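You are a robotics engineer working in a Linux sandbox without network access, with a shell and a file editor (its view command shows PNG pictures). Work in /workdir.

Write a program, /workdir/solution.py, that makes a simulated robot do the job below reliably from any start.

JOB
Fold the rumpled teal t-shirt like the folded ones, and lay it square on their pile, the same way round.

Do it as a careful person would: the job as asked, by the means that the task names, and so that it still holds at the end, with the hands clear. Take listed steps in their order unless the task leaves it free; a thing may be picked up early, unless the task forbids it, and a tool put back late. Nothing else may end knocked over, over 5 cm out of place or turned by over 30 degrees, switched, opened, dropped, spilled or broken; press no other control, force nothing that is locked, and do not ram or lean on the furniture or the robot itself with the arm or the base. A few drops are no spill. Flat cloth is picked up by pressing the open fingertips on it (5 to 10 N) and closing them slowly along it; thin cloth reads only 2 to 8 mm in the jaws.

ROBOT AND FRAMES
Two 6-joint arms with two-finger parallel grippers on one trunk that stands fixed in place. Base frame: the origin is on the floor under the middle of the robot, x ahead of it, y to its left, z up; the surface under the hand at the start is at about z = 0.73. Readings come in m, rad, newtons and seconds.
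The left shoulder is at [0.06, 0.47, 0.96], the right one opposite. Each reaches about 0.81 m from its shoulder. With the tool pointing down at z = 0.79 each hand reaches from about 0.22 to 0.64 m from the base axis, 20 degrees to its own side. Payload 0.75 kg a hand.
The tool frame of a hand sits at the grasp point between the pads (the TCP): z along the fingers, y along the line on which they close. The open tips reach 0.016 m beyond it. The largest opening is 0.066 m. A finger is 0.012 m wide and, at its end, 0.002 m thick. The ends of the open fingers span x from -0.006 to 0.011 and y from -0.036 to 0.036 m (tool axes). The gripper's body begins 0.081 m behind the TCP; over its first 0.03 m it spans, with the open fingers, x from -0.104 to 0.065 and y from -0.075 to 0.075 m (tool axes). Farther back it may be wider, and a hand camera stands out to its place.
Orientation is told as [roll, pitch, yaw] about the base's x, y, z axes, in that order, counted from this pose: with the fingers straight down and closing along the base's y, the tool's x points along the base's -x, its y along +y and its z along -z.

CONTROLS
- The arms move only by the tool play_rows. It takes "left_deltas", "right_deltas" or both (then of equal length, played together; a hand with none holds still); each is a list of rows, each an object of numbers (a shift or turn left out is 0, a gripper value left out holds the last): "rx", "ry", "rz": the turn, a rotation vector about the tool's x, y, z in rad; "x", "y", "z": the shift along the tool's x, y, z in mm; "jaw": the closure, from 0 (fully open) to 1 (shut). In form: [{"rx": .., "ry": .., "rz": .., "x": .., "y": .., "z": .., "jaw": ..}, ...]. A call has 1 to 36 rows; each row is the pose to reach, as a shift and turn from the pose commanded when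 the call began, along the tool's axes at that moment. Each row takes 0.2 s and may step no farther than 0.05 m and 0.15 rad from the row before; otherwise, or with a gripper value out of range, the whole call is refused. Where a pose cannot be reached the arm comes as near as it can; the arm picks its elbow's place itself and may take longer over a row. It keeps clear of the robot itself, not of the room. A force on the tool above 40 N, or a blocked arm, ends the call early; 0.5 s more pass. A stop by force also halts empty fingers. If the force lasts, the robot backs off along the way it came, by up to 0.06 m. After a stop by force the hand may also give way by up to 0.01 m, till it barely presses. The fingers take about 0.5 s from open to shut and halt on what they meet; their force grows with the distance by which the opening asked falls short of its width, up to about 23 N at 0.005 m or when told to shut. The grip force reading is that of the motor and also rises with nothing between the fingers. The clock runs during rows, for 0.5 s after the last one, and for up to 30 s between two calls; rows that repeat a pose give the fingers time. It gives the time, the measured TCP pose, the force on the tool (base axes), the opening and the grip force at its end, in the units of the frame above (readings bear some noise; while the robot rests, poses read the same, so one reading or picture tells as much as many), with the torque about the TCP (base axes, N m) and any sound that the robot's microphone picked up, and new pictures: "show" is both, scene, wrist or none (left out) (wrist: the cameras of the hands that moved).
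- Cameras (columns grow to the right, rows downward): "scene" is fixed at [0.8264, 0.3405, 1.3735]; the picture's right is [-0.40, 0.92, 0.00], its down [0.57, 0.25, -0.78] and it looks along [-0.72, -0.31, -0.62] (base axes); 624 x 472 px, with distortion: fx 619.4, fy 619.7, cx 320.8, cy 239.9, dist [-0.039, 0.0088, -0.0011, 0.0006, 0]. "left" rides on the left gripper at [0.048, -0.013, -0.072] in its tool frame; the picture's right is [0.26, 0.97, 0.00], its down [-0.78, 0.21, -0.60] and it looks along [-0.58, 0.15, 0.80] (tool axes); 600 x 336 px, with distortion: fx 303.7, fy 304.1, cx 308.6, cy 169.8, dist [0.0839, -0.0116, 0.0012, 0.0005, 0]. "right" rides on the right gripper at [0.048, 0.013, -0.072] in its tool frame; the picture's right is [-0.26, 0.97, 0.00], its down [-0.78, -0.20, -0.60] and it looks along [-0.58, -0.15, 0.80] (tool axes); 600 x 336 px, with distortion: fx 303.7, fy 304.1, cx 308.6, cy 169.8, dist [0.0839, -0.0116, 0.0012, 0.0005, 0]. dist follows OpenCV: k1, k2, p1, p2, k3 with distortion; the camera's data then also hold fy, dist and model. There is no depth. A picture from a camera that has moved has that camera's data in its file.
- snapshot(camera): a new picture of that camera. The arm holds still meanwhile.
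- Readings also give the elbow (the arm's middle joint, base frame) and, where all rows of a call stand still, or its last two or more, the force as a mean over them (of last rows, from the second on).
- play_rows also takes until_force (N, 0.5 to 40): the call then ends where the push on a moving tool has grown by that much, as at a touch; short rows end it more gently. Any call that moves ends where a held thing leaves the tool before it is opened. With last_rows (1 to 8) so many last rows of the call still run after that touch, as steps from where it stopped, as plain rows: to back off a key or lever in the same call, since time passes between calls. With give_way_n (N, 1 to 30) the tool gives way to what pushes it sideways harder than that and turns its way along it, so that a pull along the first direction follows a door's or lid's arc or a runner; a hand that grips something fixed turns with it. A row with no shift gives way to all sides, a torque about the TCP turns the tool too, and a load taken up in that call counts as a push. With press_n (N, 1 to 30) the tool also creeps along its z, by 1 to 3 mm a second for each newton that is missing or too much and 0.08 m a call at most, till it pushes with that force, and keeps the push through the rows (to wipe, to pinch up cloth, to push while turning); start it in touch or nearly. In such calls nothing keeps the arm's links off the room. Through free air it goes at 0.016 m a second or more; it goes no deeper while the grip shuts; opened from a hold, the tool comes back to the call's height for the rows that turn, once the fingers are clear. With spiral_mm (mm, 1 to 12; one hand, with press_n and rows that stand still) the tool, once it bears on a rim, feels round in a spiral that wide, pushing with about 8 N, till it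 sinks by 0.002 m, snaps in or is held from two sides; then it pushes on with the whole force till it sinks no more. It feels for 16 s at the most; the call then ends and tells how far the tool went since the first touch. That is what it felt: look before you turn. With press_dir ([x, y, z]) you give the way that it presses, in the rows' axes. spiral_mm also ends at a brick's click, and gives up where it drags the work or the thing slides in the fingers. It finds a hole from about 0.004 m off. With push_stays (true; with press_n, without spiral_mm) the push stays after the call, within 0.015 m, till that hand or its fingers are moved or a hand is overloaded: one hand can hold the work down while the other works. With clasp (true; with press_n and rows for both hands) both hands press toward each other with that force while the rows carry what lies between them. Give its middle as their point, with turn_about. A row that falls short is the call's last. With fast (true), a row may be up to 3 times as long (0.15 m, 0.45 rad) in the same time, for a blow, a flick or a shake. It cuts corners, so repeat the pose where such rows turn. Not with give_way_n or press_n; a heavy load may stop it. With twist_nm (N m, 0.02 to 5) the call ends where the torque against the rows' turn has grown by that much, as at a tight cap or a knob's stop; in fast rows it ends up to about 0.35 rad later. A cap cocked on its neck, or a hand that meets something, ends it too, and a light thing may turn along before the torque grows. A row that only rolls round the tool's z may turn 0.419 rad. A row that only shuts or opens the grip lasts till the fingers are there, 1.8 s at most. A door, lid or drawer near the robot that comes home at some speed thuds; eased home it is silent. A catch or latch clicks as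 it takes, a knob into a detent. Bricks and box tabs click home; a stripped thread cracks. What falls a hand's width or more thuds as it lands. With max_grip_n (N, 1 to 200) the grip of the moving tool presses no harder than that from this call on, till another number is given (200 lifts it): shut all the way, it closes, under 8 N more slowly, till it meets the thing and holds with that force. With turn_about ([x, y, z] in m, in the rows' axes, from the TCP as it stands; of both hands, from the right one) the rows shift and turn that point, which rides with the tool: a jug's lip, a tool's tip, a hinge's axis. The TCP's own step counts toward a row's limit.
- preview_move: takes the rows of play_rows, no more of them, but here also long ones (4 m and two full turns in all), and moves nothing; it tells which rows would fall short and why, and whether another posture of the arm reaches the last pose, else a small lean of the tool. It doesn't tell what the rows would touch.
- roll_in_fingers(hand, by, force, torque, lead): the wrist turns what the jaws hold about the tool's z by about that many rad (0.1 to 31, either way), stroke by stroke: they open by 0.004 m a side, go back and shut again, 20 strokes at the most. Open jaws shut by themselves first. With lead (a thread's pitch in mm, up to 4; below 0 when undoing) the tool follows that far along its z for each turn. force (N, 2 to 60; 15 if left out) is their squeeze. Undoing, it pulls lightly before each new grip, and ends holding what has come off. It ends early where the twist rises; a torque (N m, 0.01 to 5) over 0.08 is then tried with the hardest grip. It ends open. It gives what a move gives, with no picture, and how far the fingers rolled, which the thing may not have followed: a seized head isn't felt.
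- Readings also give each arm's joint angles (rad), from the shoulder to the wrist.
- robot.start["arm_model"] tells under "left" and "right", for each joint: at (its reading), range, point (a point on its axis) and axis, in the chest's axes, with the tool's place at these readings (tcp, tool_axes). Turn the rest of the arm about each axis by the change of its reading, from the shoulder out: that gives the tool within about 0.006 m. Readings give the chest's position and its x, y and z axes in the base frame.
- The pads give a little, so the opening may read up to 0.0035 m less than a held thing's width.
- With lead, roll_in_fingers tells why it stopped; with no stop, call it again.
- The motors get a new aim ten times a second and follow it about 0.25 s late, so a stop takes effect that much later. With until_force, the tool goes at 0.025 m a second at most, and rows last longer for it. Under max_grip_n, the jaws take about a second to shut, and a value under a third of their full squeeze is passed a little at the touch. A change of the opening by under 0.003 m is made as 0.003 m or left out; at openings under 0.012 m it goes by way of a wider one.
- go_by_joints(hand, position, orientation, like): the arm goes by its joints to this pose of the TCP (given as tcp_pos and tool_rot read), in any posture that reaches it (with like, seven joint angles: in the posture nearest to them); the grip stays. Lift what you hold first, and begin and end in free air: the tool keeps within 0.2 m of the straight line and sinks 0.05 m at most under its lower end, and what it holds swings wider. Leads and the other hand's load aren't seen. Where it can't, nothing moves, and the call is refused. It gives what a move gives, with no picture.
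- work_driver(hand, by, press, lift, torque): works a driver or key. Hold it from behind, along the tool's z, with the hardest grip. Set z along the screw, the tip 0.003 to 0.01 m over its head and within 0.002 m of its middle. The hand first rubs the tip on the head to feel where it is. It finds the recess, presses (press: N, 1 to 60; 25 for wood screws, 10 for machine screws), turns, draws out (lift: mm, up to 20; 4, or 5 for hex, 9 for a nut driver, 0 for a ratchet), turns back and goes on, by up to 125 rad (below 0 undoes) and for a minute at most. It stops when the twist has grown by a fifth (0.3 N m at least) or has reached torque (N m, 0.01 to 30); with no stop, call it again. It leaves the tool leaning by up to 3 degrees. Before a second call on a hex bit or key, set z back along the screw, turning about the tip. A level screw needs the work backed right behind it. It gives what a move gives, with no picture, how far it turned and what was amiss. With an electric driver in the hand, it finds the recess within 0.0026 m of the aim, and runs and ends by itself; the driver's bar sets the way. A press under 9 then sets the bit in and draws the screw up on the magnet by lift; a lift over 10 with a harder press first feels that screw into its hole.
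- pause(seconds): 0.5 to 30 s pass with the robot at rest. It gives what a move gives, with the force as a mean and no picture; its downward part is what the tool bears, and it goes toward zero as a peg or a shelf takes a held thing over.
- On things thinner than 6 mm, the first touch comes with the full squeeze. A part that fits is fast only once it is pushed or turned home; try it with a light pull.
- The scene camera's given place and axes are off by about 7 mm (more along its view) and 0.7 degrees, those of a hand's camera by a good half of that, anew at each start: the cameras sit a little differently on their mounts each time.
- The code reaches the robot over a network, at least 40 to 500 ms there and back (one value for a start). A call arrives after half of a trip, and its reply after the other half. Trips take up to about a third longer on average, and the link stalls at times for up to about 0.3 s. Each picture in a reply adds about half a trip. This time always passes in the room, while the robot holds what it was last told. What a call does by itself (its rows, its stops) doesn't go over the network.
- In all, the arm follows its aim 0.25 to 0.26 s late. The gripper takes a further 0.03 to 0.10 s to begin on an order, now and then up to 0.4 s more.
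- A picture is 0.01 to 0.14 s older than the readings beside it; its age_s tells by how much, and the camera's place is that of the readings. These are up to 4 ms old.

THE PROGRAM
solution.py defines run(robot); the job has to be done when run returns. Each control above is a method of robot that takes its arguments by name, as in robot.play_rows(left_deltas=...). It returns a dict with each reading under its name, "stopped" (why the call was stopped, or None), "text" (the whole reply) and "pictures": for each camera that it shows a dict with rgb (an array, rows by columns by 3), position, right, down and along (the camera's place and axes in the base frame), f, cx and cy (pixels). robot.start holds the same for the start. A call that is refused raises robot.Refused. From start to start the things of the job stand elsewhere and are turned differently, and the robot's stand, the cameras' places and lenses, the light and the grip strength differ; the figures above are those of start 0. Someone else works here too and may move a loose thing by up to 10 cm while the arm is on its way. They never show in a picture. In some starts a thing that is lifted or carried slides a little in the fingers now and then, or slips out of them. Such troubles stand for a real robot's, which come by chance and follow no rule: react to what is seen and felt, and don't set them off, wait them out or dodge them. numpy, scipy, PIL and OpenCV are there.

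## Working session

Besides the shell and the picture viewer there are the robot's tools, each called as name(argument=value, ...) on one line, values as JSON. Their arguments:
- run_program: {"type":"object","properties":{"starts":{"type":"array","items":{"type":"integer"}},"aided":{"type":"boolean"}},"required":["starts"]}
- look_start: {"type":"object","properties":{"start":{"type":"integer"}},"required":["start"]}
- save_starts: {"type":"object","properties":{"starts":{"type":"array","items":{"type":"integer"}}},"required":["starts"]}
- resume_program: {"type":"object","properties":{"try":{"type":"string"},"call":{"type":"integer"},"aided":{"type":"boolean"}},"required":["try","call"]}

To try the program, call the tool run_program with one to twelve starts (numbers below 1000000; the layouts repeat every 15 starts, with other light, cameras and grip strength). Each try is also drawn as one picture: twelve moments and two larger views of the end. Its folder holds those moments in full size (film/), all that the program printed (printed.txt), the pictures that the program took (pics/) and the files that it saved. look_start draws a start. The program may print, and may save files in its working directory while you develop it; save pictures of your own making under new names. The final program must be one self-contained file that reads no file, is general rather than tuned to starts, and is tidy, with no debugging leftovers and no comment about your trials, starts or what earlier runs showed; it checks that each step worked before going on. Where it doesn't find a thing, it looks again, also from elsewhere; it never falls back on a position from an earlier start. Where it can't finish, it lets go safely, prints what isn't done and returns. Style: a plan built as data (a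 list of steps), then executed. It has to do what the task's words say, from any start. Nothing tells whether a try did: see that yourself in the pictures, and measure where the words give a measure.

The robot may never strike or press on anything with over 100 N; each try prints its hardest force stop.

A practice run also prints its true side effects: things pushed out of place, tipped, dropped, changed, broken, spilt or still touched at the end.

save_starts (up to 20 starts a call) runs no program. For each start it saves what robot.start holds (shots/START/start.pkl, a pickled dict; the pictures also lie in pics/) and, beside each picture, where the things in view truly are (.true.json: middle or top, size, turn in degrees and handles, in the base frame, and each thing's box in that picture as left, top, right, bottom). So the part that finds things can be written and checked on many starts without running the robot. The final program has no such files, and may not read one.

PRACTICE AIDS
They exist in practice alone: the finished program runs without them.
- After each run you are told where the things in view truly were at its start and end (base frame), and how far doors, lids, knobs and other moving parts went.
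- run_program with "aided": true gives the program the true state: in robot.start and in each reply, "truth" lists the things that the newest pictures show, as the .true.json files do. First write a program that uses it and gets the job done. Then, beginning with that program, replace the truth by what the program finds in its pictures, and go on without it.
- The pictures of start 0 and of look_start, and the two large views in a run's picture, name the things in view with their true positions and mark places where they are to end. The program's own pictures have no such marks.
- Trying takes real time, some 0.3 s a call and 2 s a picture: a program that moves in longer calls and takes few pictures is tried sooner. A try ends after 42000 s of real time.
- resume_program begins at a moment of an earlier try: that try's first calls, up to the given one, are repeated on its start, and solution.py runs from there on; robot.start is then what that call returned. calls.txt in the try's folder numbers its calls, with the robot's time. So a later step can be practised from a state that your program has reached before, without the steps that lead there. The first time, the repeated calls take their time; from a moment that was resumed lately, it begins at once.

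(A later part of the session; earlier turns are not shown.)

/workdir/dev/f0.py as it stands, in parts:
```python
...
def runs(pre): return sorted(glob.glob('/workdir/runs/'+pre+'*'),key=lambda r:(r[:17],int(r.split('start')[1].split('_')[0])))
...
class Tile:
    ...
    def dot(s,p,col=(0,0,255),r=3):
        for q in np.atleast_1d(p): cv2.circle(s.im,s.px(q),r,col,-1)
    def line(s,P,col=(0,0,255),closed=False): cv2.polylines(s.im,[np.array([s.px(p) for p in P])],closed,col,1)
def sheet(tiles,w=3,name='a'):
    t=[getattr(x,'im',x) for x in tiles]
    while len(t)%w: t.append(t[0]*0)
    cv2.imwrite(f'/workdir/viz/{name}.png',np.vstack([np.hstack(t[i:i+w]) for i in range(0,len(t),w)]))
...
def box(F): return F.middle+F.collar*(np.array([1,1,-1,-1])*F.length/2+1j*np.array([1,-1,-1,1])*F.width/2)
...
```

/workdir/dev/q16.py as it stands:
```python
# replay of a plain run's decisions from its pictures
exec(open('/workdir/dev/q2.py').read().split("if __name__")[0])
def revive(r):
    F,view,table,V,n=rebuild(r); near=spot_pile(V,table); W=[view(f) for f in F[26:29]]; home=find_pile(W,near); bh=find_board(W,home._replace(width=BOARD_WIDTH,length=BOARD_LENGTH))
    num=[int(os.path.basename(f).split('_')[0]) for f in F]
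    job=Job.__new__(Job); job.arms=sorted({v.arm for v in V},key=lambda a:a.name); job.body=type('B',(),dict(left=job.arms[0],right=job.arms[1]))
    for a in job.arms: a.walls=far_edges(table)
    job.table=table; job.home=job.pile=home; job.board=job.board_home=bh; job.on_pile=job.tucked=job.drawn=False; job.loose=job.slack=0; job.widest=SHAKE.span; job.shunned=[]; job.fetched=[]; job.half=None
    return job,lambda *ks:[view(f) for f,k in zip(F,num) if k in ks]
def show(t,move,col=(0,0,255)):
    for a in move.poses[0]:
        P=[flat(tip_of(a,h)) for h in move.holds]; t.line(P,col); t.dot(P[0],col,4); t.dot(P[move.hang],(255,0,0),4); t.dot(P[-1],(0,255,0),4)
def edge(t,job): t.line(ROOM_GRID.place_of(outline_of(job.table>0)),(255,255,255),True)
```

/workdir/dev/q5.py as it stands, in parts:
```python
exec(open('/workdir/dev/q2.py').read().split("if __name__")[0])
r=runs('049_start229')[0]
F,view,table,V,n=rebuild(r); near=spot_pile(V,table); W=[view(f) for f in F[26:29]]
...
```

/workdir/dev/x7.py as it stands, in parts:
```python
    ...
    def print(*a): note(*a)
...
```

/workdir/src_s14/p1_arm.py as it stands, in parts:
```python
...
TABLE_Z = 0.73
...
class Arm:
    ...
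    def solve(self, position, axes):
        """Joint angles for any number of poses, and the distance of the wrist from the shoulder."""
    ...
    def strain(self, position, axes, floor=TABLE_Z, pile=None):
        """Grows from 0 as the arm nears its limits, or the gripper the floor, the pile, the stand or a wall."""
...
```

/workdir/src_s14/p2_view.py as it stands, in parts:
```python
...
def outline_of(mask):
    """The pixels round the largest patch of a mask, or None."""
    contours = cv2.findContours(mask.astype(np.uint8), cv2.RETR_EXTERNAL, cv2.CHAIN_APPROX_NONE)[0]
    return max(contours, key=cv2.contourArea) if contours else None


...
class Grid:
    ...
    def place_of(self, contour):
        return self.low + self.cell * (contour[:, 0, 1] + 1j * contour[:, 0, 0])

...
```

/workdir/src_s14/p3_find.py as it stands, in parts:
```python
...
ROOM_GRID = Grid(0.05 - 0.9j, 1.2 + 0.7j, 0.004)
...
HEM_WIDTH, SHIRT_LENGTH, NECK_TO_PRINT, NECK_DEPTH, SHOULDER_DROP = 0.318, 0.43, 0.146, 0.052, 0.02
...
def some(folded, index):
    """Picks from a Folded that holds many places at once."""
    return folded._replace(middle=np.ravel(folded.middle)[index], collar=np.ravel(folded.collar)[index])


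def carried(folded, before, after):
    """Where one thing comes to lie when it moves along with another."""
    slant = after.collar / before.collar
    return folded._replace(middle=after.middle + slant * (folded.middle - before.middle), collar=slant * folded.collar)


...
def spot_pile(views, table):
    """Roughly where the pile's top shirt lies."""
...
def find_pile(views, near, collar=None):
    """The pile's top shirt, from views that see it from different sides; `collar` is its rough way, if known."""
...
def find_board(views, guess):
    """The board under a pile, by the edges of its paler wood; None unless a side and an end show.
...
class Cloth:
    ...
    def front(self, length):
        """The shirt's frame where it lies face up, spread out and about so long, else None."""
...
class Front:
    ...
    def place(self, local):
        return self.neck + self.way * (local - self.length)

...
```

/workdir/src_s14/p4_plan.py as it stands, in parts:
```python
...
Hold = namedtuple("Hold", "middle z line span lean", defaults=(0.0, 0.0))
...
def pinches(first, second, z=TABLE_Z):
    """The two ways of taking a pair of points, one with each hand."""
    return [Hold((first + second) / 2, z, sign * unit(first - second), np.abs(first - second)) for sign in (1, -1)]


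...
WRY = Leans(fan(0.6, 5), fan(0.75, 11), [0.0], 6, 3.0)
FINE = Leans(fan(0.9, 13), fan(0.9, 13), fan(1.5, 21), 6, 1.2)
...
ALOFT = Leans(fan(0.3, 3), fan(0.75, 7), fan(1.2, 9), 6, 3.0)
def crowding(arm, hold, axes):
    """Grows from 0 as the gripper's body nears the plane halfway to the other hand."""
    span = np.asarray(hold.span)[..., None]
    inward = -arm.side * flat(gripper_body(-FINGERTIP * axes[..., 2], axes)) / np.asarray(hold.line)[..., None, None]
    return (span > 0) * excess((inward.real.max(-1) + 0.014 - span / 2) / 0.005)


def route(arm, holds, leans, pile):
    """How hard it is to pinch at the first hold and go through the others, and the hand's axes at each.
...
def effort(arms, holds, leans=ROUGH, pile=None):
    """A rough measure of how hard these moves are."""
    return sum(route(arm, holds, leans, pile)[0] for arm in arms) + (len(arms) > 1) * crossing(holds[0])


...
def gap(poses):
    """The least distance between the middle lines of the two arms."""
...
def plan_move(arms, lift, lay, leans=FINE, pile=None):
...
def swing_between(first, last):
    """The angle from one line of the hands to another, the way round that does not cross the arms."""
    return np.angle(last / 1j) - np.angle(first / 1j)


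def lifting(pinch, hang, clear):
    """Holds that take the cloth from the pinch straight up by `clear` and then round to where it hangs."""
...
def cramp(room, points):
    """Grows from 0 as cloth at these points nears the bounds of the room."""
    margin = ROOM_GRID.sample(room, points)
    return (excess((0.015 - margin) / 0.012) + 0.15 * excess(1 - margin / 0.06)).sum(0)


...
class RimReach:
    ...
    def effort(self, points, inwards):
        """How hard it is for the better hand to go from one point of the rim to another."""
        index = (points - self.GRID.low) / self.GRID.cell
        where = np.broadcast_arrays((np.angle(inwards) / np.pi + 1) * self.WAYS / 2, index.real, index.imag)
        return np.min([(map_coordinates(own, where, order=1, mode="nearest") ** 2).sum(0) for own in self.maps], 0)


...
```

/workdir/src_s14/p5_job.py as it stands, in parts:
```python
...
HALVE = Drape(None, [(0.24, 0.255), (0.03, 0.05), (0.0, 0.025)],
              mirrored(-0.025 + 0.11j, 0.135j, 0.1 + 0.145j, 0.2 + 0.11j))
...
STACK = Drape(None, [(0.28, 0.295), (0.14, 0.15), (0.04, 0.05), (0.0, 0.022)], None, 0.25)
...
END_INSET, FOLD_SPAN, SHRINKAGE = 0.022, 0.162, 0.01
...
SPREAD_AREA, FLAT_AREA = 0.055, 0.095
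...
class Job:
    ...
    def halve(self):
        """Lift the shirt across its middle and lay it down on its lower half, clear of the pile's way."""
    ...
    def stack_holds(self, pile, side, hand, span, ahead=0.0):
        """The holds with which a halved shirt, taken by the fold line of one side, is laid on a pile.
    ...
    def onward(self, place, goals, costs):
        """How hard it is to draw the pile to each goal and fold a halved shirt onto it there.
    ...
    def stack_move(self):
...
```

View /workdir/viz/a.png

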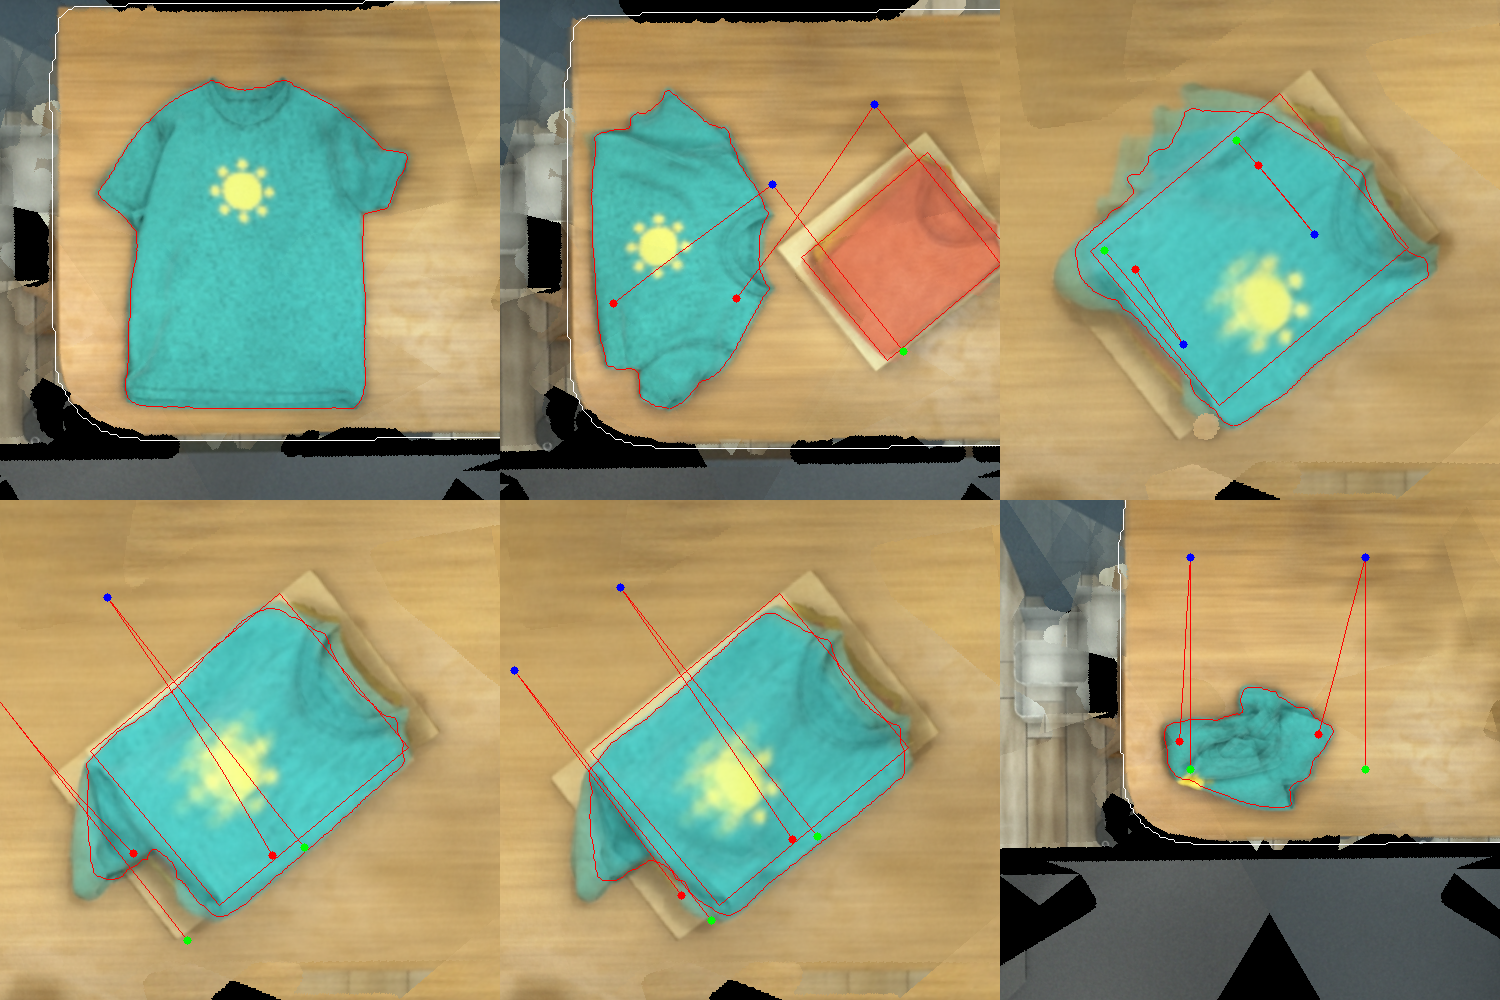

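```bash
cd /workdir; cp -r src src_s15; for s in 304 310; do ls runs/050_start$s/pics | grep png | awk -F_ '{printf "%s%s ", $1, substr($2,1,1)}'; echo; echo; done; sed -n 1,150p src/p1_arm.py
```

```text
000l 000r 000s 001l 001r 002l 002r 004l 004r 005l 005r 007l 007r 008l 008r 009l 009r 011l 011r 012l 012r 014l 014r 015l 015r 016l 016r 018l 018r 022r 023r 025r 026l 026r 028l 028r 029l 029r 032l 032r 041l 041r 042l 042r 044l 044r 047l 047r 053l 053r 055l 055r 056l 056r 059l 059r 065l 065r 067l 067r 068l 068r 069l 069r 070l 070r 072l 072r 073l 073r 074l 074r 075l 075r 077l 077r 078l 078r 079l 079r 080l 080r 084r 085r 086r 093r 094r 096r 103r 104r 107r 114r 116r 117r 124r 127r 128r 129l 129r 130l 130r 131l 131r 132l 132r 133l 133r 135l 135r 136l 136r 137l 137r 138l 138r 139l 139r 140l 140r 141l 141r 142l 142r 147l 147r 148l 148r 149l 149r 150l 150r 152l 152r 153l 153r 154l 154r 155l 155r 156l 156r 157l 157r 158l 158r 159l 159r 161l 161r 163l 163r 164l 164r 165l 165r 166l 166r 167l 167r 169l 169r 170l 170r 171l 171r 172l 172r 173l 173r 174l 174r 175l 175r 176l 176r 180r 181r 182r 183l 183r 184l 184r 185l 185r 186l 186r 187l 187r 189l 189r 190l 190r 191l 191r 192l 192r 193l 193r 194l 194r 195l 195r 196l 196r 201l 201r 208r 209r 210r 213l 213r 220r 221r 223r 225l 225r 232r 233r 234r 237l 237r 243r 244r 246r 256r 257r 258r 259r 260r 261r 269r 270r 271r 278r 279r 280r 286r 287r 288r 295r 297r 299r 305r 306r 307r 308r 309r 311r 

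000l 000r 000s 001l 001r 002l 002r 004l 004r 005l 005r 007l 007r 008l 008r 009l 009r 011l 011r 012l 012r 014l 014r 015l 015r 016l 016r 018l 018r 022r 024r 025r 029l 029r 030l 030r 031l 031r 035l 035r 044l 044r 046l 046r 047l 047r 050l 050r 056l 056r 058l 058r 059l 059r 062l 062r 068l 068r 069l 069r 071l 071r 072r 073r 075r 082r 083r 085r 092r 093r 094r 102r 103r 104r 105l 105r 106l 106r 108l 108r 110l 110r 117r 118r 120r 122r 123r 125l 125r 126l 126r 127l 127r 128r 129r 130r 137r 138r 139r 146r 147r 149r 155r 156r 158r 165r 166r 167r 174r 175r 176r 182r 184r 185r 187l 187r 188l 188r 189l 189r 191l 191r 199l 199r 200l 200r 201l 201r 204l 204r 209l 209r 210l 210r 211l 211r 214l 214r 219l 219r 220l 220r 222l 222r 223r 224r 225r 231r 232r 233r 240r 241r 242r 249r 250r 251r 252l 252r 253l 253r 254l 254r 256l 256r 263r 264r 265r 268l 268r 275r 276r 277r 286r 287r 288r 289r 291r 292r 298r 299r 300r 307r 308r 309r 315r 316r 317r 324r 325r 326r 327r 328r 329r 

"""Fold the teal t-shirt like the ones on the pile and lay it square on top of them.

The arms are first calibrated against the grain of the table. The shirt is shaken out, laid flat by
its hem and halved; its sides are folded under as it is laid on the pile. That takes both hands, so
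the pile is drawn within their reach on its board and slid back afterwards. After every step the
robot looks at the shirt and goes on from the furthest step of PLAN whose result it sees.

Points on the table are complex numbers x + iy in the base frame; a direction is one of length 1.
"""
from collections import namedtuple
from functools import cached_property, partial, reduce
from itertools import islice

import cv2
import numpy as np
from scipy.ndimage import map_coordinates
from scipy.spatial.transform import Rotation

TABLE_Z = 0.73
UP = np.array([0.0, 0.0, 1.0])


class Setback(Exception):
    """A step did not work out."""


class OutOfReach(Setback):
    """A step cannot be done where the shirt lies now."""


# ---------------------------------------------------------------- geometry

def at(point, z):
    point = np.asarray(point)
    return np.stack(np.broadcast_arrays(point.real, point.imag, z), -1).astype(float)


def flat(position):
    return position[..., 0] + 1j * position[..., 1]


def unit(vector):
    return vector / (np.abs(vector) + 1e-12)


def turn(vector):
    return Rotation.from_rotvec(vector).as_matrix()


def turn_between(first, second):
    """The rotation vector, in the axes of `first`, that leads to `second`."""
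    return Rotation.from_matrix(first.T @ second).as_rotvec()


def excess(value):
    return np.maximum(value, 0.0) ** 2


def fan(most, count):
    return np.linspace(-most, most, count)


FINGERS_DOWN = np.diag([-1.0, 1.0, -1.0])


def tool_axes(yaw, pitch=0.0, roll=0.0):
    """The hand's camera faces `yaw`; the fingers lean ahead by `pitch` and to the left by `roll`."""
    angles = np.stack(np.broadcast_arrays(yaw, -np.asarray(pitch), roll), -1)
    matrices = Rotation.from_euler("ZYX", angles.reshape(-1, 3)).as_matrix()
    return matrices.reshape(angles.shape[:-1] + (3, 3)) @ FINGERS_DOWN


# ---------------------------------------------------------------- arms

ELBOW = np.array([0.0596, 0.0, 0.3])
UPPER_ARM, ELBOW_OFFSET = np.linalg.norm(ELBOW), np.arctan2(ELBOW[0], ELBOW[2])
FOREARM, HAND, FINGERTIP, JAW_SPAN = 0.3, 0.2, 0.016, 0.066
WRIST_REACH, FULL_STRETCH = 0.58, 0.598
STAND_FRONT, STAND_TOP = 0.175, 0.85
GRIPPER_BODY = np.array([(x, side * y, z) for side in (1, -1) for x, y, z in (
    (0.068, 0.03, -0.081), (0.03, 0.075, -0.081), (-0.03, 0.075, -0.081), (-0.104, 0.03, -0.081),
    (-0.118, 0.02, -0.12), (0.07, 0.02, -0.12), (0.0, 0.055, -0.04), (0.0, 0.04, -HAND))])
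# Expected size of an arm's errors: joint offsets, shift and tilt of its base, shift and turn of its camera.
ERROR_SIZES = np.array([0.01, 0.01, 0.012, 0.04, 0.04, 0.07] + [0.004, 0.004, 0.012, 0.004, 0.004]
                       + [0.004] * 3 + [0.007] * 3)
ARM_ERRORS = 11

Pose = namedtuple("Pose", "position axes")


class Wall(namedtuple("Wall", "point outward")):
    """An edge of the table beyond which other furniture may stand."""

    def beyond(self, points):
        return ((points - self.point) / self.outward).real


def gripper_body(position, axes):
    return position[..., None, :] + GRIPPER_BODY @ np.swapaxes(axes, -1, -2)


class Arm:
    """Kinematics of one arm, and the difference between where it reads and where it truly is."""

    def __init__(self, name, side):
        self.name, self.side = name, side
        self.shoulder = np.array([0.06, 0.47 * side, 0.96])
        self.errors = np.zeros(len(ERROR_SIZES))
        self.opening, self.walls = JAW_SPAN, []
        self.read = self.angles = self.width = self.command = self.goal = self.trim = self.fingers = None

    def take_reading(self, reply):
        axes = Rotation.from_euler("xyz", reply[f"{self.name}_tool_rot"]).as_matrix() @ FINGERS_DOWN
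        self.read = Pose(np.array(reply[f"{self.name}_tcp_pos"]), axes)
        self.angles = np.delete(reply[f"{self.name}_joint angles"], 2)
        self.angles[[0, 3, 5]] *= -self.side
        self.width = reply[f"{self.name}_gripper_width"]

    def stay(self):
        """Take the place where the hand has come to rest as the one commanded."""
        self.command, self.goal, self.trim = self.read, self.pose(), np.zeros(3)

    def settle(self):
        """From now on make up for how far the hand rests from its goal; False if that is too far."""
        miss = self.goal.position - self.pose().position
        close = np.linalg.norm(miss) < 0.035
        self.trim = self.trim + close * miss
        return close

    def links(self, angles):
        """A point on each joint's axis, that axis, and the pose of the tool."""
        position, axes, points, hinges = self.shoulder, np.eye(3), [], []
        for angle, hinge, link in zip(angles, np.eye(3)[[2, 1, 1, 2, 1, 2]],
                                      (0 * UP, ELBOW, FOREARM * UP, 0 * UP, 0 * UP, HAND * UP)):
            points.append(position)
            hinges.append(axes @ hinge)
            axes = axes @ turn(angle * hinge)
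            position = position + axes @ link
        return np.array(points), np.array(hinges), Pose(position, axes)

    def solve(self, position, axes):
        """Joint angles for any number of poses, and the distance of the wrist from the shoulder."""
        wrist = position - HAND * axes[..., 2] - self.shoulder
        distance = np.linalg.norm(wrist, axis=-1)
        swing = np.angle(flat(wrist))
        bend = np.arccos(np.clip((distance ** 2 - UPPER_ARM ** 2 - FOREARM ** 2) / (2 * UPPER_ARM * FOREARM), -1, 1))
        lean = np.arctan2(np.abs(flat(wrist)), wrist[..., 2]) - np.angle(UPPER_ARM + FOREARM * np.exp(1j * bend))
        out = np.exp(1j * swing)
        forearm = np.stack([at(out * np.cos(lean + bend), -np.sin(lean + bend)), at(1j * out, 0.0),
                            at(out * np.sin(lean + bend), np.cos(lean + bend))], -2)
```

View /workdir/runs/050_start304/film.png

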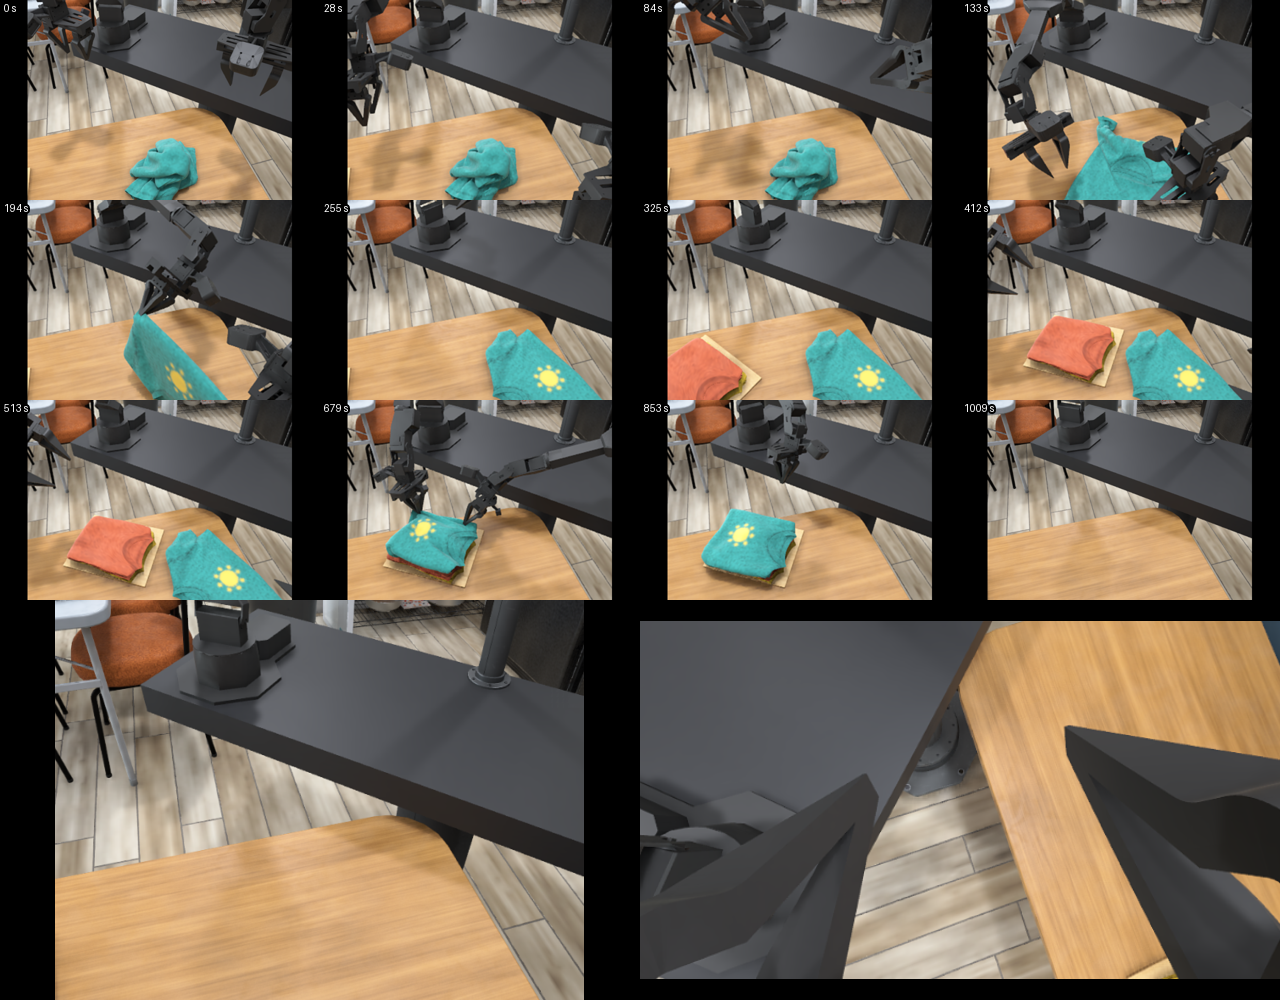

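```bash
cd /workdir; cat > /tmp/r2.py <<'E'
exec(open('/workdir/dev/q16.py').read())
job,W=revive(runs('050_start304')[0]); T=[]
def pile_at(*ks):
    w=W(*ks); p=find_pile(w,spot_pile(w,job.table)); job.board=find_board(w,carried(job.board,job.pile,p)) or carried(job.board,job.pile,p); job.pile=p
pile_at(124,127,128); print(job.pile); out=[]
for ks in (range(129,143),range(147,162),range(183,197)):
    if ks[0]==183: pile_at(180,181,182)
    w=W(*ks); job.half=_Cloth(w,job.table,TABLE_Z+0.01).front(SHIRT_LENGTH/2+0.01); job.cloth=job.half.cloth; print('half',job.half.length,job.half.bow)
    m=job.stack_move(); t=Tile(w,job.cloth.middle-0.1j,0.33,0.74); t.line(job.cloth.outline); t.line(box(job.pile),closed=True); show(t,m); edge(t,job); T.append(t); print('stack',m.effort,m.drawback,m.holds[0])
    print([round(gap(p),3) for p in m.poses]); 
    for a in job.arms: print(a.name,a.solve(*m.poses[0][a])[0])
    out.append([{a.name:tuple(p[a]) for a in job.arms} for p in m.poses])
pickle.dump(out,open('/tmp/m304.pkl','wb'))
sheet(T,3)
E
python /tmp/r2.py
```

```text
Folded(middle=np.complex128(0.4659047165646146-0.1853703103130718j), collar=np.complex128(-0.20791169081775934+0.9781476007338057j), width=np.float64(0.17439673524354504), length=np.float64(0.21716069501831847), top=np.float64(0.781))
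half 0.23138095238095238 0.002619047619047604
stack 44.42072754304884 2.1856612453370197 Hold(middle=np.complex128(0.37591366901040724+0.08011399129014361j), z=0.73, line=np.complex128(0.9174031330488718-0.3979591580291794j), span=np.float64(0.15599999999953199), lean=0.0)
[np.float64(0.162), np.float64(0.164), np.float64(0.165), np.float64(0.168), np.float64(0.17), np.float64(0.171), np.float64(0.181), np.float64(0.178), np.float64(0.179), np.float64(0.182)]
left [-0.827  1.068  0.865 -0.     1.208 -0.417]
right [ 1.307  1.172  0.728 -0.459  1.08   1.303]
half 0.23233333333333334 0.003333333333333355
stack 44.85077638233888 2.2512020180569037 Hold(middle=np.complex128(0.3755923188428788+0.07954508477419318j), z=0.73, line=np.complex128(0.9157934971179494-0.4016494374745911j), span=np.float64(0.15599999999953204), lean=0.0)
[np.float64(0.162), np.float64(0.164), np.float64(0.165), np.float64(0.168), np.float64(0.17), np.float64(0.171), np.float64(0.181), np.float64(0.178), np.float64(0.179), np.float64(0.182)]
left [-0.828  1.07   0.862 -0.     1.21  -0.415]
right [ 1.308  1.172  0.727 -0.46   1.082  1.307]
half 0.2320952380952381 0.003095238095238123
stack 44.87136370245912 2.2235816256456946 Hold(middle=np.complex128(0.3757327316464233+0.07998715036381923j), z=0.73, line=np.complex128(0.9164703688051081-0.4001025657121038j), span=np.float64(0.155999999999532), lean=0.0)
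[np.float64(0.162), np.float64(0.164), np.float64(0.165), np.float64(0.168), np.float64(0.17), np.float64(0.171), np.float64(0.18), np.float64(0.178), np.float64(0.179), np.float64(0.182)]
left [-0.827  1.068  0.865 -0.     1.209 -0.416]
right [ 1.307  1.174  0.725 -0.459  1.082  1.305]
```

View /workdir/viz/a.png

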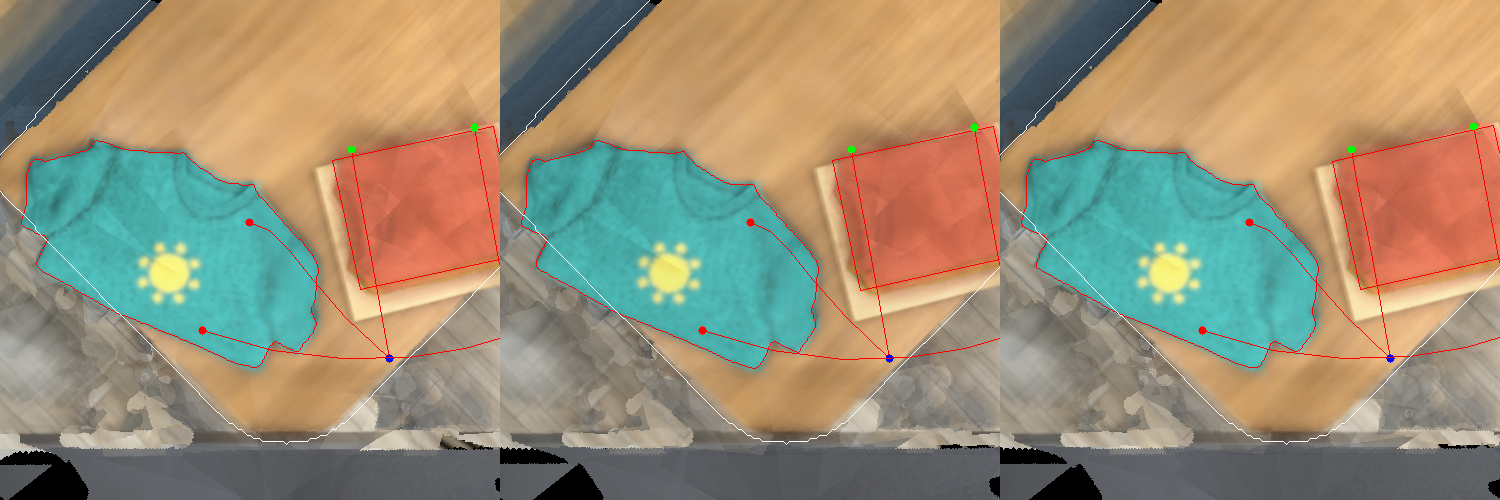

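```bash
cd /workdir; cat > /tmp/r3.py <<'E'
exec(open('/workdir/dev/q16.py').read())
job,W=revive(runs('050_start304')[0]); T=[]
got=[]; job.pinch=lambda move,grip:got.append(move); job.carry=lambda *a,**k:None
w=W(53,55,56); job.cloth=_Cloth(w,job.table); job.front=job.cloth.front(SHIRT_LENGTH); job.halve(); m=got[-1]
t=Tile(w,job.cloth.middle,0.4); t.line(job.cloth.outline); show(t,m); edge(t,job); T.append(t); print('halve',m.effort,m.drawback,m.holds[0],m.holds[-1])
w=W(*range(65,81)); job.half=_Cloth(w,job.table,TABLE_Z+0.01).front(SHIRT_LENGTH/2+0.01); job.cloth=job.half.cloth
t=Tile(w,job.cloth.middle,0.4); t.line(job.cloth.outline); show(t,m); edge(t,job); T.append(t)
goals,costs=job.stations; e=job.onward(job.half.place,goals,costs); print('onward',e.min(),some(goals,e.argmin()),job.half.place(0),np.degrees(np.angle(job.half.way)))
k=e.argmin()
for (side,hand),c in costs.items():
    pinch=Hold(job.half.place(0.1+1j*side*job.fold_line),TABLE_Z,hand*job.half.way,FOLD_SPAN); print(side,hand,effort(job.arms,[pinch],WRY),c[k],c.min(),0.5*swing_between(pinch.line,hand*goals.collar[k])**2)
w=W(124,127,128); job.pile=find_pile(w,spot_pile(w,job.table))
half=job.half; way=half.way; middle=half.place(half.length/2)
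for side in (1,-1):
    ends=half.cloth.ends(way,side*job.fold_line,END_INSET)
    for hand,pinch in zip((-1,1),pinches(*ends,TABLE_Z)):
        holds=job.stack_holds(job.pile,side,hand,pinch.span,0.014); H=lifting(pinch,holds[0],STACK.clear); m=plan_move(job.arms,H,holds,pile=job.pile)
        print(side,hand,round(m.effort,1),'pinch alone',[route(a,[pinch],FINE,job.pile)[0].round(1) for a in job.arms],'no pile',[route(a,[pinch],FINE,None)[0].round(1) for a in job.arms],'lay',[route(a,holds,ALOFT,job.pile)[0].round(1) for a in job.arms])
        if m.effort<60:
            for a in job.arms: print('  ',a.name,[round(float(3*a.strain(*p[a],pile=job.pile)),1) for p in m.poses],[round(float(3*crowding(a,h,p[a].axes[None])[0]),1) for h,p in zip(m.holds,m.poses)],round(route(a,m.holds,FINE,job.pile)[0],1))
sheet(T,3)
E
python /tmp/r3.py
```

```text
halve 0.3300345440347224 54.11543933470361 Hold(middle=np.complex128(0.48517589534838074-0.016046701623871146j), z=0.73, line=np.complex128(0.03515907754937125+0.9993817284997017j), span=np.float64(0.292999999999121), lean=0.0) Hold(middle=np.complex128(0.33000000000000024+0.18000000000000094j), z=0.755, line=np.complex128(0.4067366430758002+0.9135454576426009j), span=np.float64(0.301999999999121), lean=np.float64(0.5))
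onward 45.59385334005815 Folded(middle=np.complex128(0.4900000000000004-0.15999999999999936j), collar=np.complex128(-0.5075383629607042+0.8616291604415257j), width=np.float64(0.17518320650601715), length=np.float64(0.21481378844718607), top=np.float64(0.783)) (0.3095878211827808+0.18071818511773868j) -23.65149375767234
1 1 282.56006216742463 15.668757013371525 2.1753355846191 3.164922163699043
1 -1 420.91283165557405 3344.9497589456837 1.5826162784731945 7.096150774607448
-1 1 35.6444659935953 1.3473890750330597 0.6439480526769927 3.164922163699043
-1 -1 93.08165996125138 3175.67702221447 43.14778721693067 7.096150774607448
1 -1 4671.3 pinch alone [np.float64(0.2), np.float64(437.9)] no pile [np.float64(0.2), np.float64(437.9)] lay [np.float64(3011.1), np.float64(511.1)]
1 1 415.2 pinch alone [np.float64(0.0), np.float64(294.8)] no pile [np.float64(0.0), np.float64(294.8)] lay [np.float64(138.5), np.float64(98.2)]
-1 -1 2571.7 pinch alone [np.float64(10.4), np.float64(88.7)] no pile [np.float64(10.4), np.float64(83.8)] lay [np.float64(2387.1), np.float64(0.7)]
-1 1 43.4 pinch alone [np.float64(4.3), np.float64(33.9)] no pile [np.float64(4.3), np.float64(33.9)] lay [np.float64(3.3), np.float64(0.2)]
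   left [0.0, 0.0, 0.0, 0.0, 0.0, 0.0, 0.0, 0.0, 0.1, 0.0] [4.3, 0.0, 0.0, 0.0, 0.0, 0.0, 0.0, 0.0, 0.0, 0.0] 9.3
   right [31.5, 0.0, 0.0, 0.0, 0.0, 0.0, 0.0, 0.0, 0.0, 0.0] [0.0, 0.0, 0.0, 0.0, 0.0, 0.0, 0.0, 0.0, 0.0, 0.0] 34.1
```

View /workdir/viz/a.png

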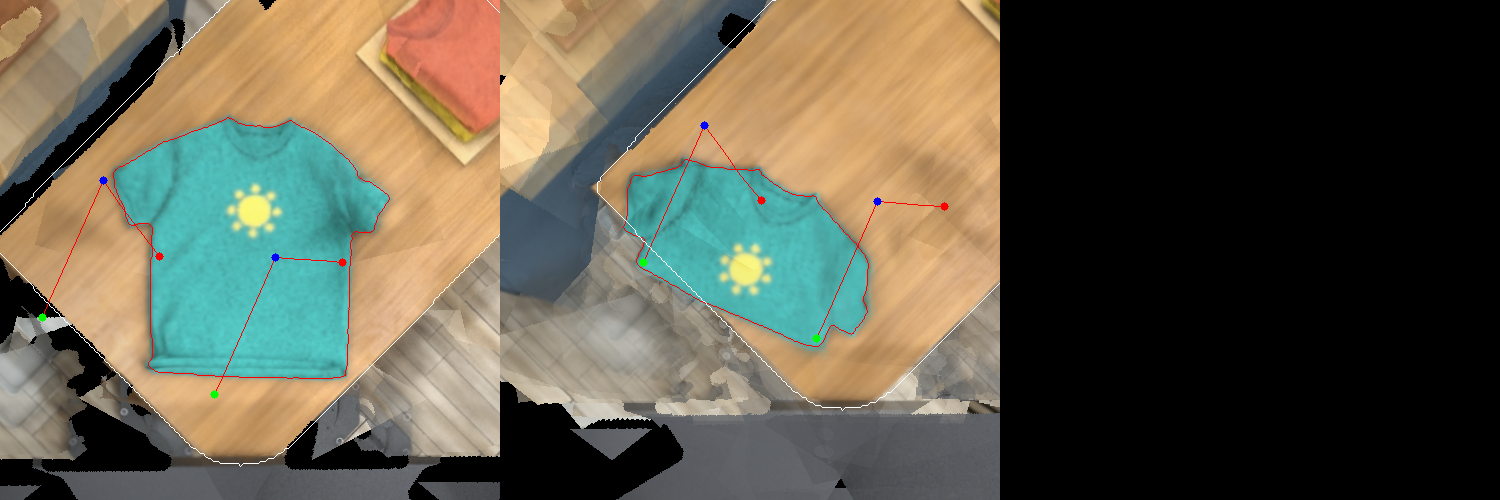

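```bash
cd /workdir; ls viz/st_*.pkl | tr '\n' ' '; cat dev/q13.py; cat > /tmp/r4.py <<'E'
exec(open('/workdir/dev/q16.py').read())
T=[]
for name,ks in (('050_start304',(53,55,56)),('049_start214',None),('049_start229',None)):
    r=runs(name)[0]; job,W=revive(r)
    got=[]; job.pinch=lambda move,grip:got.append(move); job.carry=lambda *a,**k:None
    if ks is None:
        num=[int(os.path.basename(f).split('_')[0]) for f in sorted(glob.glob(r+'/pics/*_left.png'))]; num=[k for k in num if k>25]
        for i in range(len(num)):
            C=_Cloth(W(*num[i:i+3]),job.table)
            if C.whole and C.area>FLAT_AREA and num[i+2]-num[i]<6 and C.front(SHIRT_LENGTH): ks=num[i:i+3]; break
    w=W(*ks); job.cloth=_Cloth(w,job.table); job.front=job.cloth.front(SHIRT_LENGTH); job.halve(); m=got[-1]
    t=Tile(w,0.5-0.05j,0.5); t.line(job.cloth.outline); show(t,m); edge(t,job); t.line(box(job.home),closed=True); T.append(t); print(name,'halve',m.effort,m.drawback,np.round(m.holds[-1].middle,3),np.degrees(np.angle(m.holds[-1].line)),job.home.middle)
    room=job.room(); t.line(ROOM_GRID.place_of(outline_of(room>0)),(0,255,255),True)
    goals,costs=job.stations; t.dot(goals.middle,(255,0,255),1)
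    middles,lines=(p.ravel() for p in np.meshgrid(ROOM_GRID.points[::5,::5][room[::5,::5]>-0.03],1j*np.exp(1j*np.radians(np.arange(-120,121,8)))))
    trail=m.holds[-1].lean*2
    place=lambda local,part=slice(None): middles[part]+lines[part]*(local.imag-1j*trail*local.real)
    c=cramp(room,place(HALVE.outline[:,None])); k=np.flatnonzero((c<60)&(middles.real<0.7)&(middles.imag>-0.2)); middles,lines,c=middles[k],lines[k],c[k]
    o=np.concatenate([job.onward(partial(place,part=slice(i,i+500)),goals,costs).min(-1) for i in range(0,len(c),500)])
    for ang in np.unique(np.round(np.degrees(np.angle(lines/1j)))):
        i=np.flatnonzero(np.round(np.degrees(np.angle(lines/1j)))==ang); i=i[(c+o)[i].argmin()]
        if c[i]+o[i]<120: print('  ',ang,np.round(middles[i],2),round(c[i],1),round(o[i],1))
sheet(T,3)
E
timeout 560 python /tmp/r4.py
```

```text
viz/st_200.pkl viz/st_201.pkl viz/st_202.pkl viz/st_203.pkl viz/st_204.pkl viz/st_205.pkl viz/st_206.pkl viz/st_207.pkl viz/st_208.pkl viz/st_209.pkl viz/st_210.pkl viz/st_211.pkl viz/st_212.pkl viz/st_213.pkl viz/st_214.pkl viz/st_220.pkl viz/st_225.pkl viz/st_229.pkl viz/st_232.pkl viz/st_235.pkl viz/st_239.pkl viz/st_240.pkl viz/st_246.pkl viz/st_253.pkl exec(open('/workdir/dev/f0.py').read())
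sys.path.insert(0,'/workdir/dev'); from dry import Fake
def unpack(d): c=_Cloth.__new__(_Cloth); c.__dict__.update(d); return c
class Got(Exception): pass
def make(s):
    S=pickle.load(open('/workdir/viz/st_%s.pkl'%s,'rb')); job=Job(Fake(globals(),pickle.load(open('/workdir/shots/1/start.pkl','rb'))))
    job.table=S['table']; job.home=Folded(*S['home']); job.board_home=Folded(*S['bh']); job.pile=Folded(*S['pile']); job.board=carried(job.board_home,job.home,job.pile)
    for a in job.arms: a.walls=far_edges(job.table)
    def pinch(move,*a): job.got=move; raise Got
    job.pinch=pinch
    return job,S
def grab(f):
    try: f()
    except Got: return f.__self__.got
def twists(move):
    out=''
    for arm in move.poses[0]:
        X=np.array([(lambda x:[(flat(x)/h.line).real,(flat(x)/h.line).imag,x[2]])(st[arm].axes[:,0]) for h,st in zip(move.holds,move.poses)])
        X*=np.sign(X[0,0]); yaw=np.degrees(np.arctan2(X[:,1],X[:,0])); tilt=np.degrees(np.arcsin(X[:,2]))
        lean=[(flat(st[arm].axes[:,2])/h.line).imag for h,st in zip(move.holds,move.poses)]
        out+=' | %s yaw %3.0f hang %3.0f end %3.0f,%3.0f tilt %3.0f %3.0f %3.0f lean %5.2f'%(arm.name[0],yaw[0],yaw[move.hang]-yaw[0],yaw[-2]-yaw[0],yaw[-1]-yaw[0],tilt[0],tilt[move.hang]-tilt[0],tilt[-1]-tilt[0],lean[-1])
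    return '%4.1f'%move.effort+out
ALL=[f[-7:-4] for f in sorted(glob.glob('/workdir/viz/st_*.pkl'))]
if __name__=='__main__':
  A,B=[],[]
  for s in sys.argv[1:] or ALL:
    job,S=make(s); job.cloth=unpack(S['half']); job.half=job.cloth.front(SHIRT_LENGTH/2+0.01)
    m=job.stack_move(); A.append('%s %2d '%(s,int(s)%15)+twists(m))
    job.loose=-np.sign(((m.holds[-1].middle-job.pile.middle)/job.pile.collar).imag); job.cloth=unpack(S['stacked']); job.on_pile=True
    B.append('%s %2d '%(s,int(s)%15)+twists(grab(job.tuck)))
  print('\n'.join(A+['']+B))
050_start304 halve 0.3300345440347224 54.11543933470361 (0.33+0.18j) 66.0 (0.7934110621283323-0.3562950536972332j)
   -120.0 (0.51+0.22j) 1.6 56.1
   -112.0 (0.49+0.24j) 13.1 39.8
   -104.0 (0.49+0.22j) 1.7 49.2
   -96.0 (0.45+0.22j) 11.8 49.3
   -88.0 (0.45+0.24j) 15.0 52.0
   -80.0 (0.43+0.24j) 16.8 55.0
   -72.0 (0.45+0.26j) 8.7 81.2
   -64.0 (0.45+0.26j) 5.9 85.0
   -56.0 (0.31+0.14j) 1.5 78.0
   -48.0 (0.31+0.16j) 1.5 79.5
   -40.0 (0.31+0.16j) 2.4 71.6
   -32.0 (0.29+0.14j) 8.2 56.9
   -24.0 (0.33+0.18j) 20.7 33.4
   -16.0 (0.35+0.2j) 38.7 23.0
   -8.0 (0.35+0.18j) 37.3 43.1
   0.0 (0.35+0.18j) 56.0 25.8
   8.0 (0.35+0.16j) 49.7 36.7
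   16.0 (0.39+0.16j) 22.7 51.9
   24.0 (0.35+0.12j) 32.8 23.6
   32.0 (0.23-0.06j) 8.8 25.3
   40.0 (0.25-0.1j) 4.5 22.1
   48.0 (0.25-0.1j) 8.0 22.9
   56.0 (0.41+0.06j) 0.2 20.3
   64.0 (0.41+0.06j) 1.9 13.9
   72.0 (0.45+0.06j) 0.2 9.0
   80.0 (0.45+0.04j) 0.2 7.7
   88.0 (0.47+0.04j) 0.1 7.9
   96.0 (0.51+0.04j) 0.1 7.9
   104.0 (0.51+0.06j) 0.2 7.9
   112.0 (0.51+0.06j) 0.1 8.2
   120.0 (0.49+0.06j) 0.4 8.2
049_start214 halve 3.5992310420919047 49.1809852981856 (0.43+0.24j) 10.000000000000005 (0.7948547822426126-0.35454976889490053j)
   -120.0 (0.51+0.24j) 7.6 32.7
   -112.0 (0.55+0.22j) 0.3 30.0
   -104.0 (0.53+0.24j) 2.4 26.8
   -96.0 (0.51+0.24j) 2.0 25.4
   -88.0 (0.49+0.24j) 1.5 28.3
   -80.0 (0.47+0.24j) 1.4 31.6
   -72.0 (0.45+0.26j) 8.7 24.9
   -64.0 (0.45+0.26j) 5.9 26.4
   -56.0 (0.41+0.26j) 6.3 27.3
   -48.0 (0.39+0.26j) 8.1 43.0
   -40.0 (0.31+0.16j) 2.4 71.0
   -32.0 (0.29+0.14j) 8.2 54.3
   -24.0 (0.33+0.18j) 20.7 32.6
   -16.0 (0.35+0.2j) 38.7 23.3
   -8.0 (0.35+0.18j) 37.3 40.3
   0.0 (0.35+0.18j) 56.0 24.1
   8.0 (0.35+0.16j) 49.7 33.2
   16.0 (0.39+0.16j) 22.7 51.3
   24.0 (0.35+0.12j) 32.8 21.1
   32.0 (0.23-0.08j) 10.0 24.2
   40.0 (0.25-0.1j) 3.7 23.5
   48.0 (0.25-0.1j) 8.0 24.5
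   56.0 (0.41+0.06j) 0.2 18.8
   64.0 (0.41+0.06j) 1.9 12.6
   72.0 (0.45+0.06j) 0.2 9.0
   80.0 (0.45+0.04j) 0.2 7.6
   88.0 (0.47+0.04j) 0.1 7.7
   96.0 (0.51+0.04j) 0.1 7.9
   104.0 (0.51+0.04j) 0.1 7.9
   112.0 (0.51+0.06j) 0.1 8.0
   120.0 (0.49+0.06j) 0.4 8.1
049_start229 halve 7.345450031392049 25.644620486681095 (0.45+0.24j) 10.000000000000005 (0.7946886894197884-0.3568341942999299j)
   -120.0 (0.53+0.22j) 0.2 21.8
   -112.0 (0.53+0.22j) 0.1 18.9
   -104.0 (0.53+0.22j) 0.2 17.6
   -96.0 (0.51+0.24j) 0.8 16.9
   -88.0 (0.49+0.24j) 0.8 17.0
   -80.0 (0.47+0.24j) 1.1 17.4
   -72.0 (0.47+0.24j) 1.0 19.1
   -64.0 (0.45+0.26j) 3.9 19.2
   -56.0 (0.41+0.26j) 6.3 25.5
   -48.0 (0.39+0.26j) 8.0 40.9
   -40.0 (0.31+0.16j) 2.4 70.6
   -32.0 (0.29+0.14j) 8.2 53.9
   -24.0 (0.33+0.18j) 20.7 33.1
   -16.0 (0.33+0.18j) 38.7 23.8
   -8.0 (0.35+0.18j) 37.3 40.7
   0.0 (0.35+0.18j) 56.0 24.9
   8.0 (0.35+0.16j) 49.7 34.5
   16.0 (0.39+0.16j) 22.0 51.2
   24.0 (0.35+0.12j) 32.8 21.3
   32.0 (0.23-0.08j) 10.0 24.0
   40.0 (0.25-0.1j) 3.7 21.9
   48.0 (0.25-0.1j) 7.9 22.9
   56.0 (0.41+0.06j) 0.2 18.3
   64.0 (0.45+0.06j) 0.1 15.0
   72.0 (0.45+0.06j) 0.2 8.5
   80.0 (0.45+0.04j) 0.2 7.5
   88.0 (0.47+0.04j) 0.1 7.7
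   96.0 (0.51+0.04j) 0.1 7.8
   104.0 (0.51+0.06j) 0.1 7.8
   112.0 (0.51+0.06j) 0.1 8.1
   120.0 (0.49+0.06j) 0.4 8.1
```

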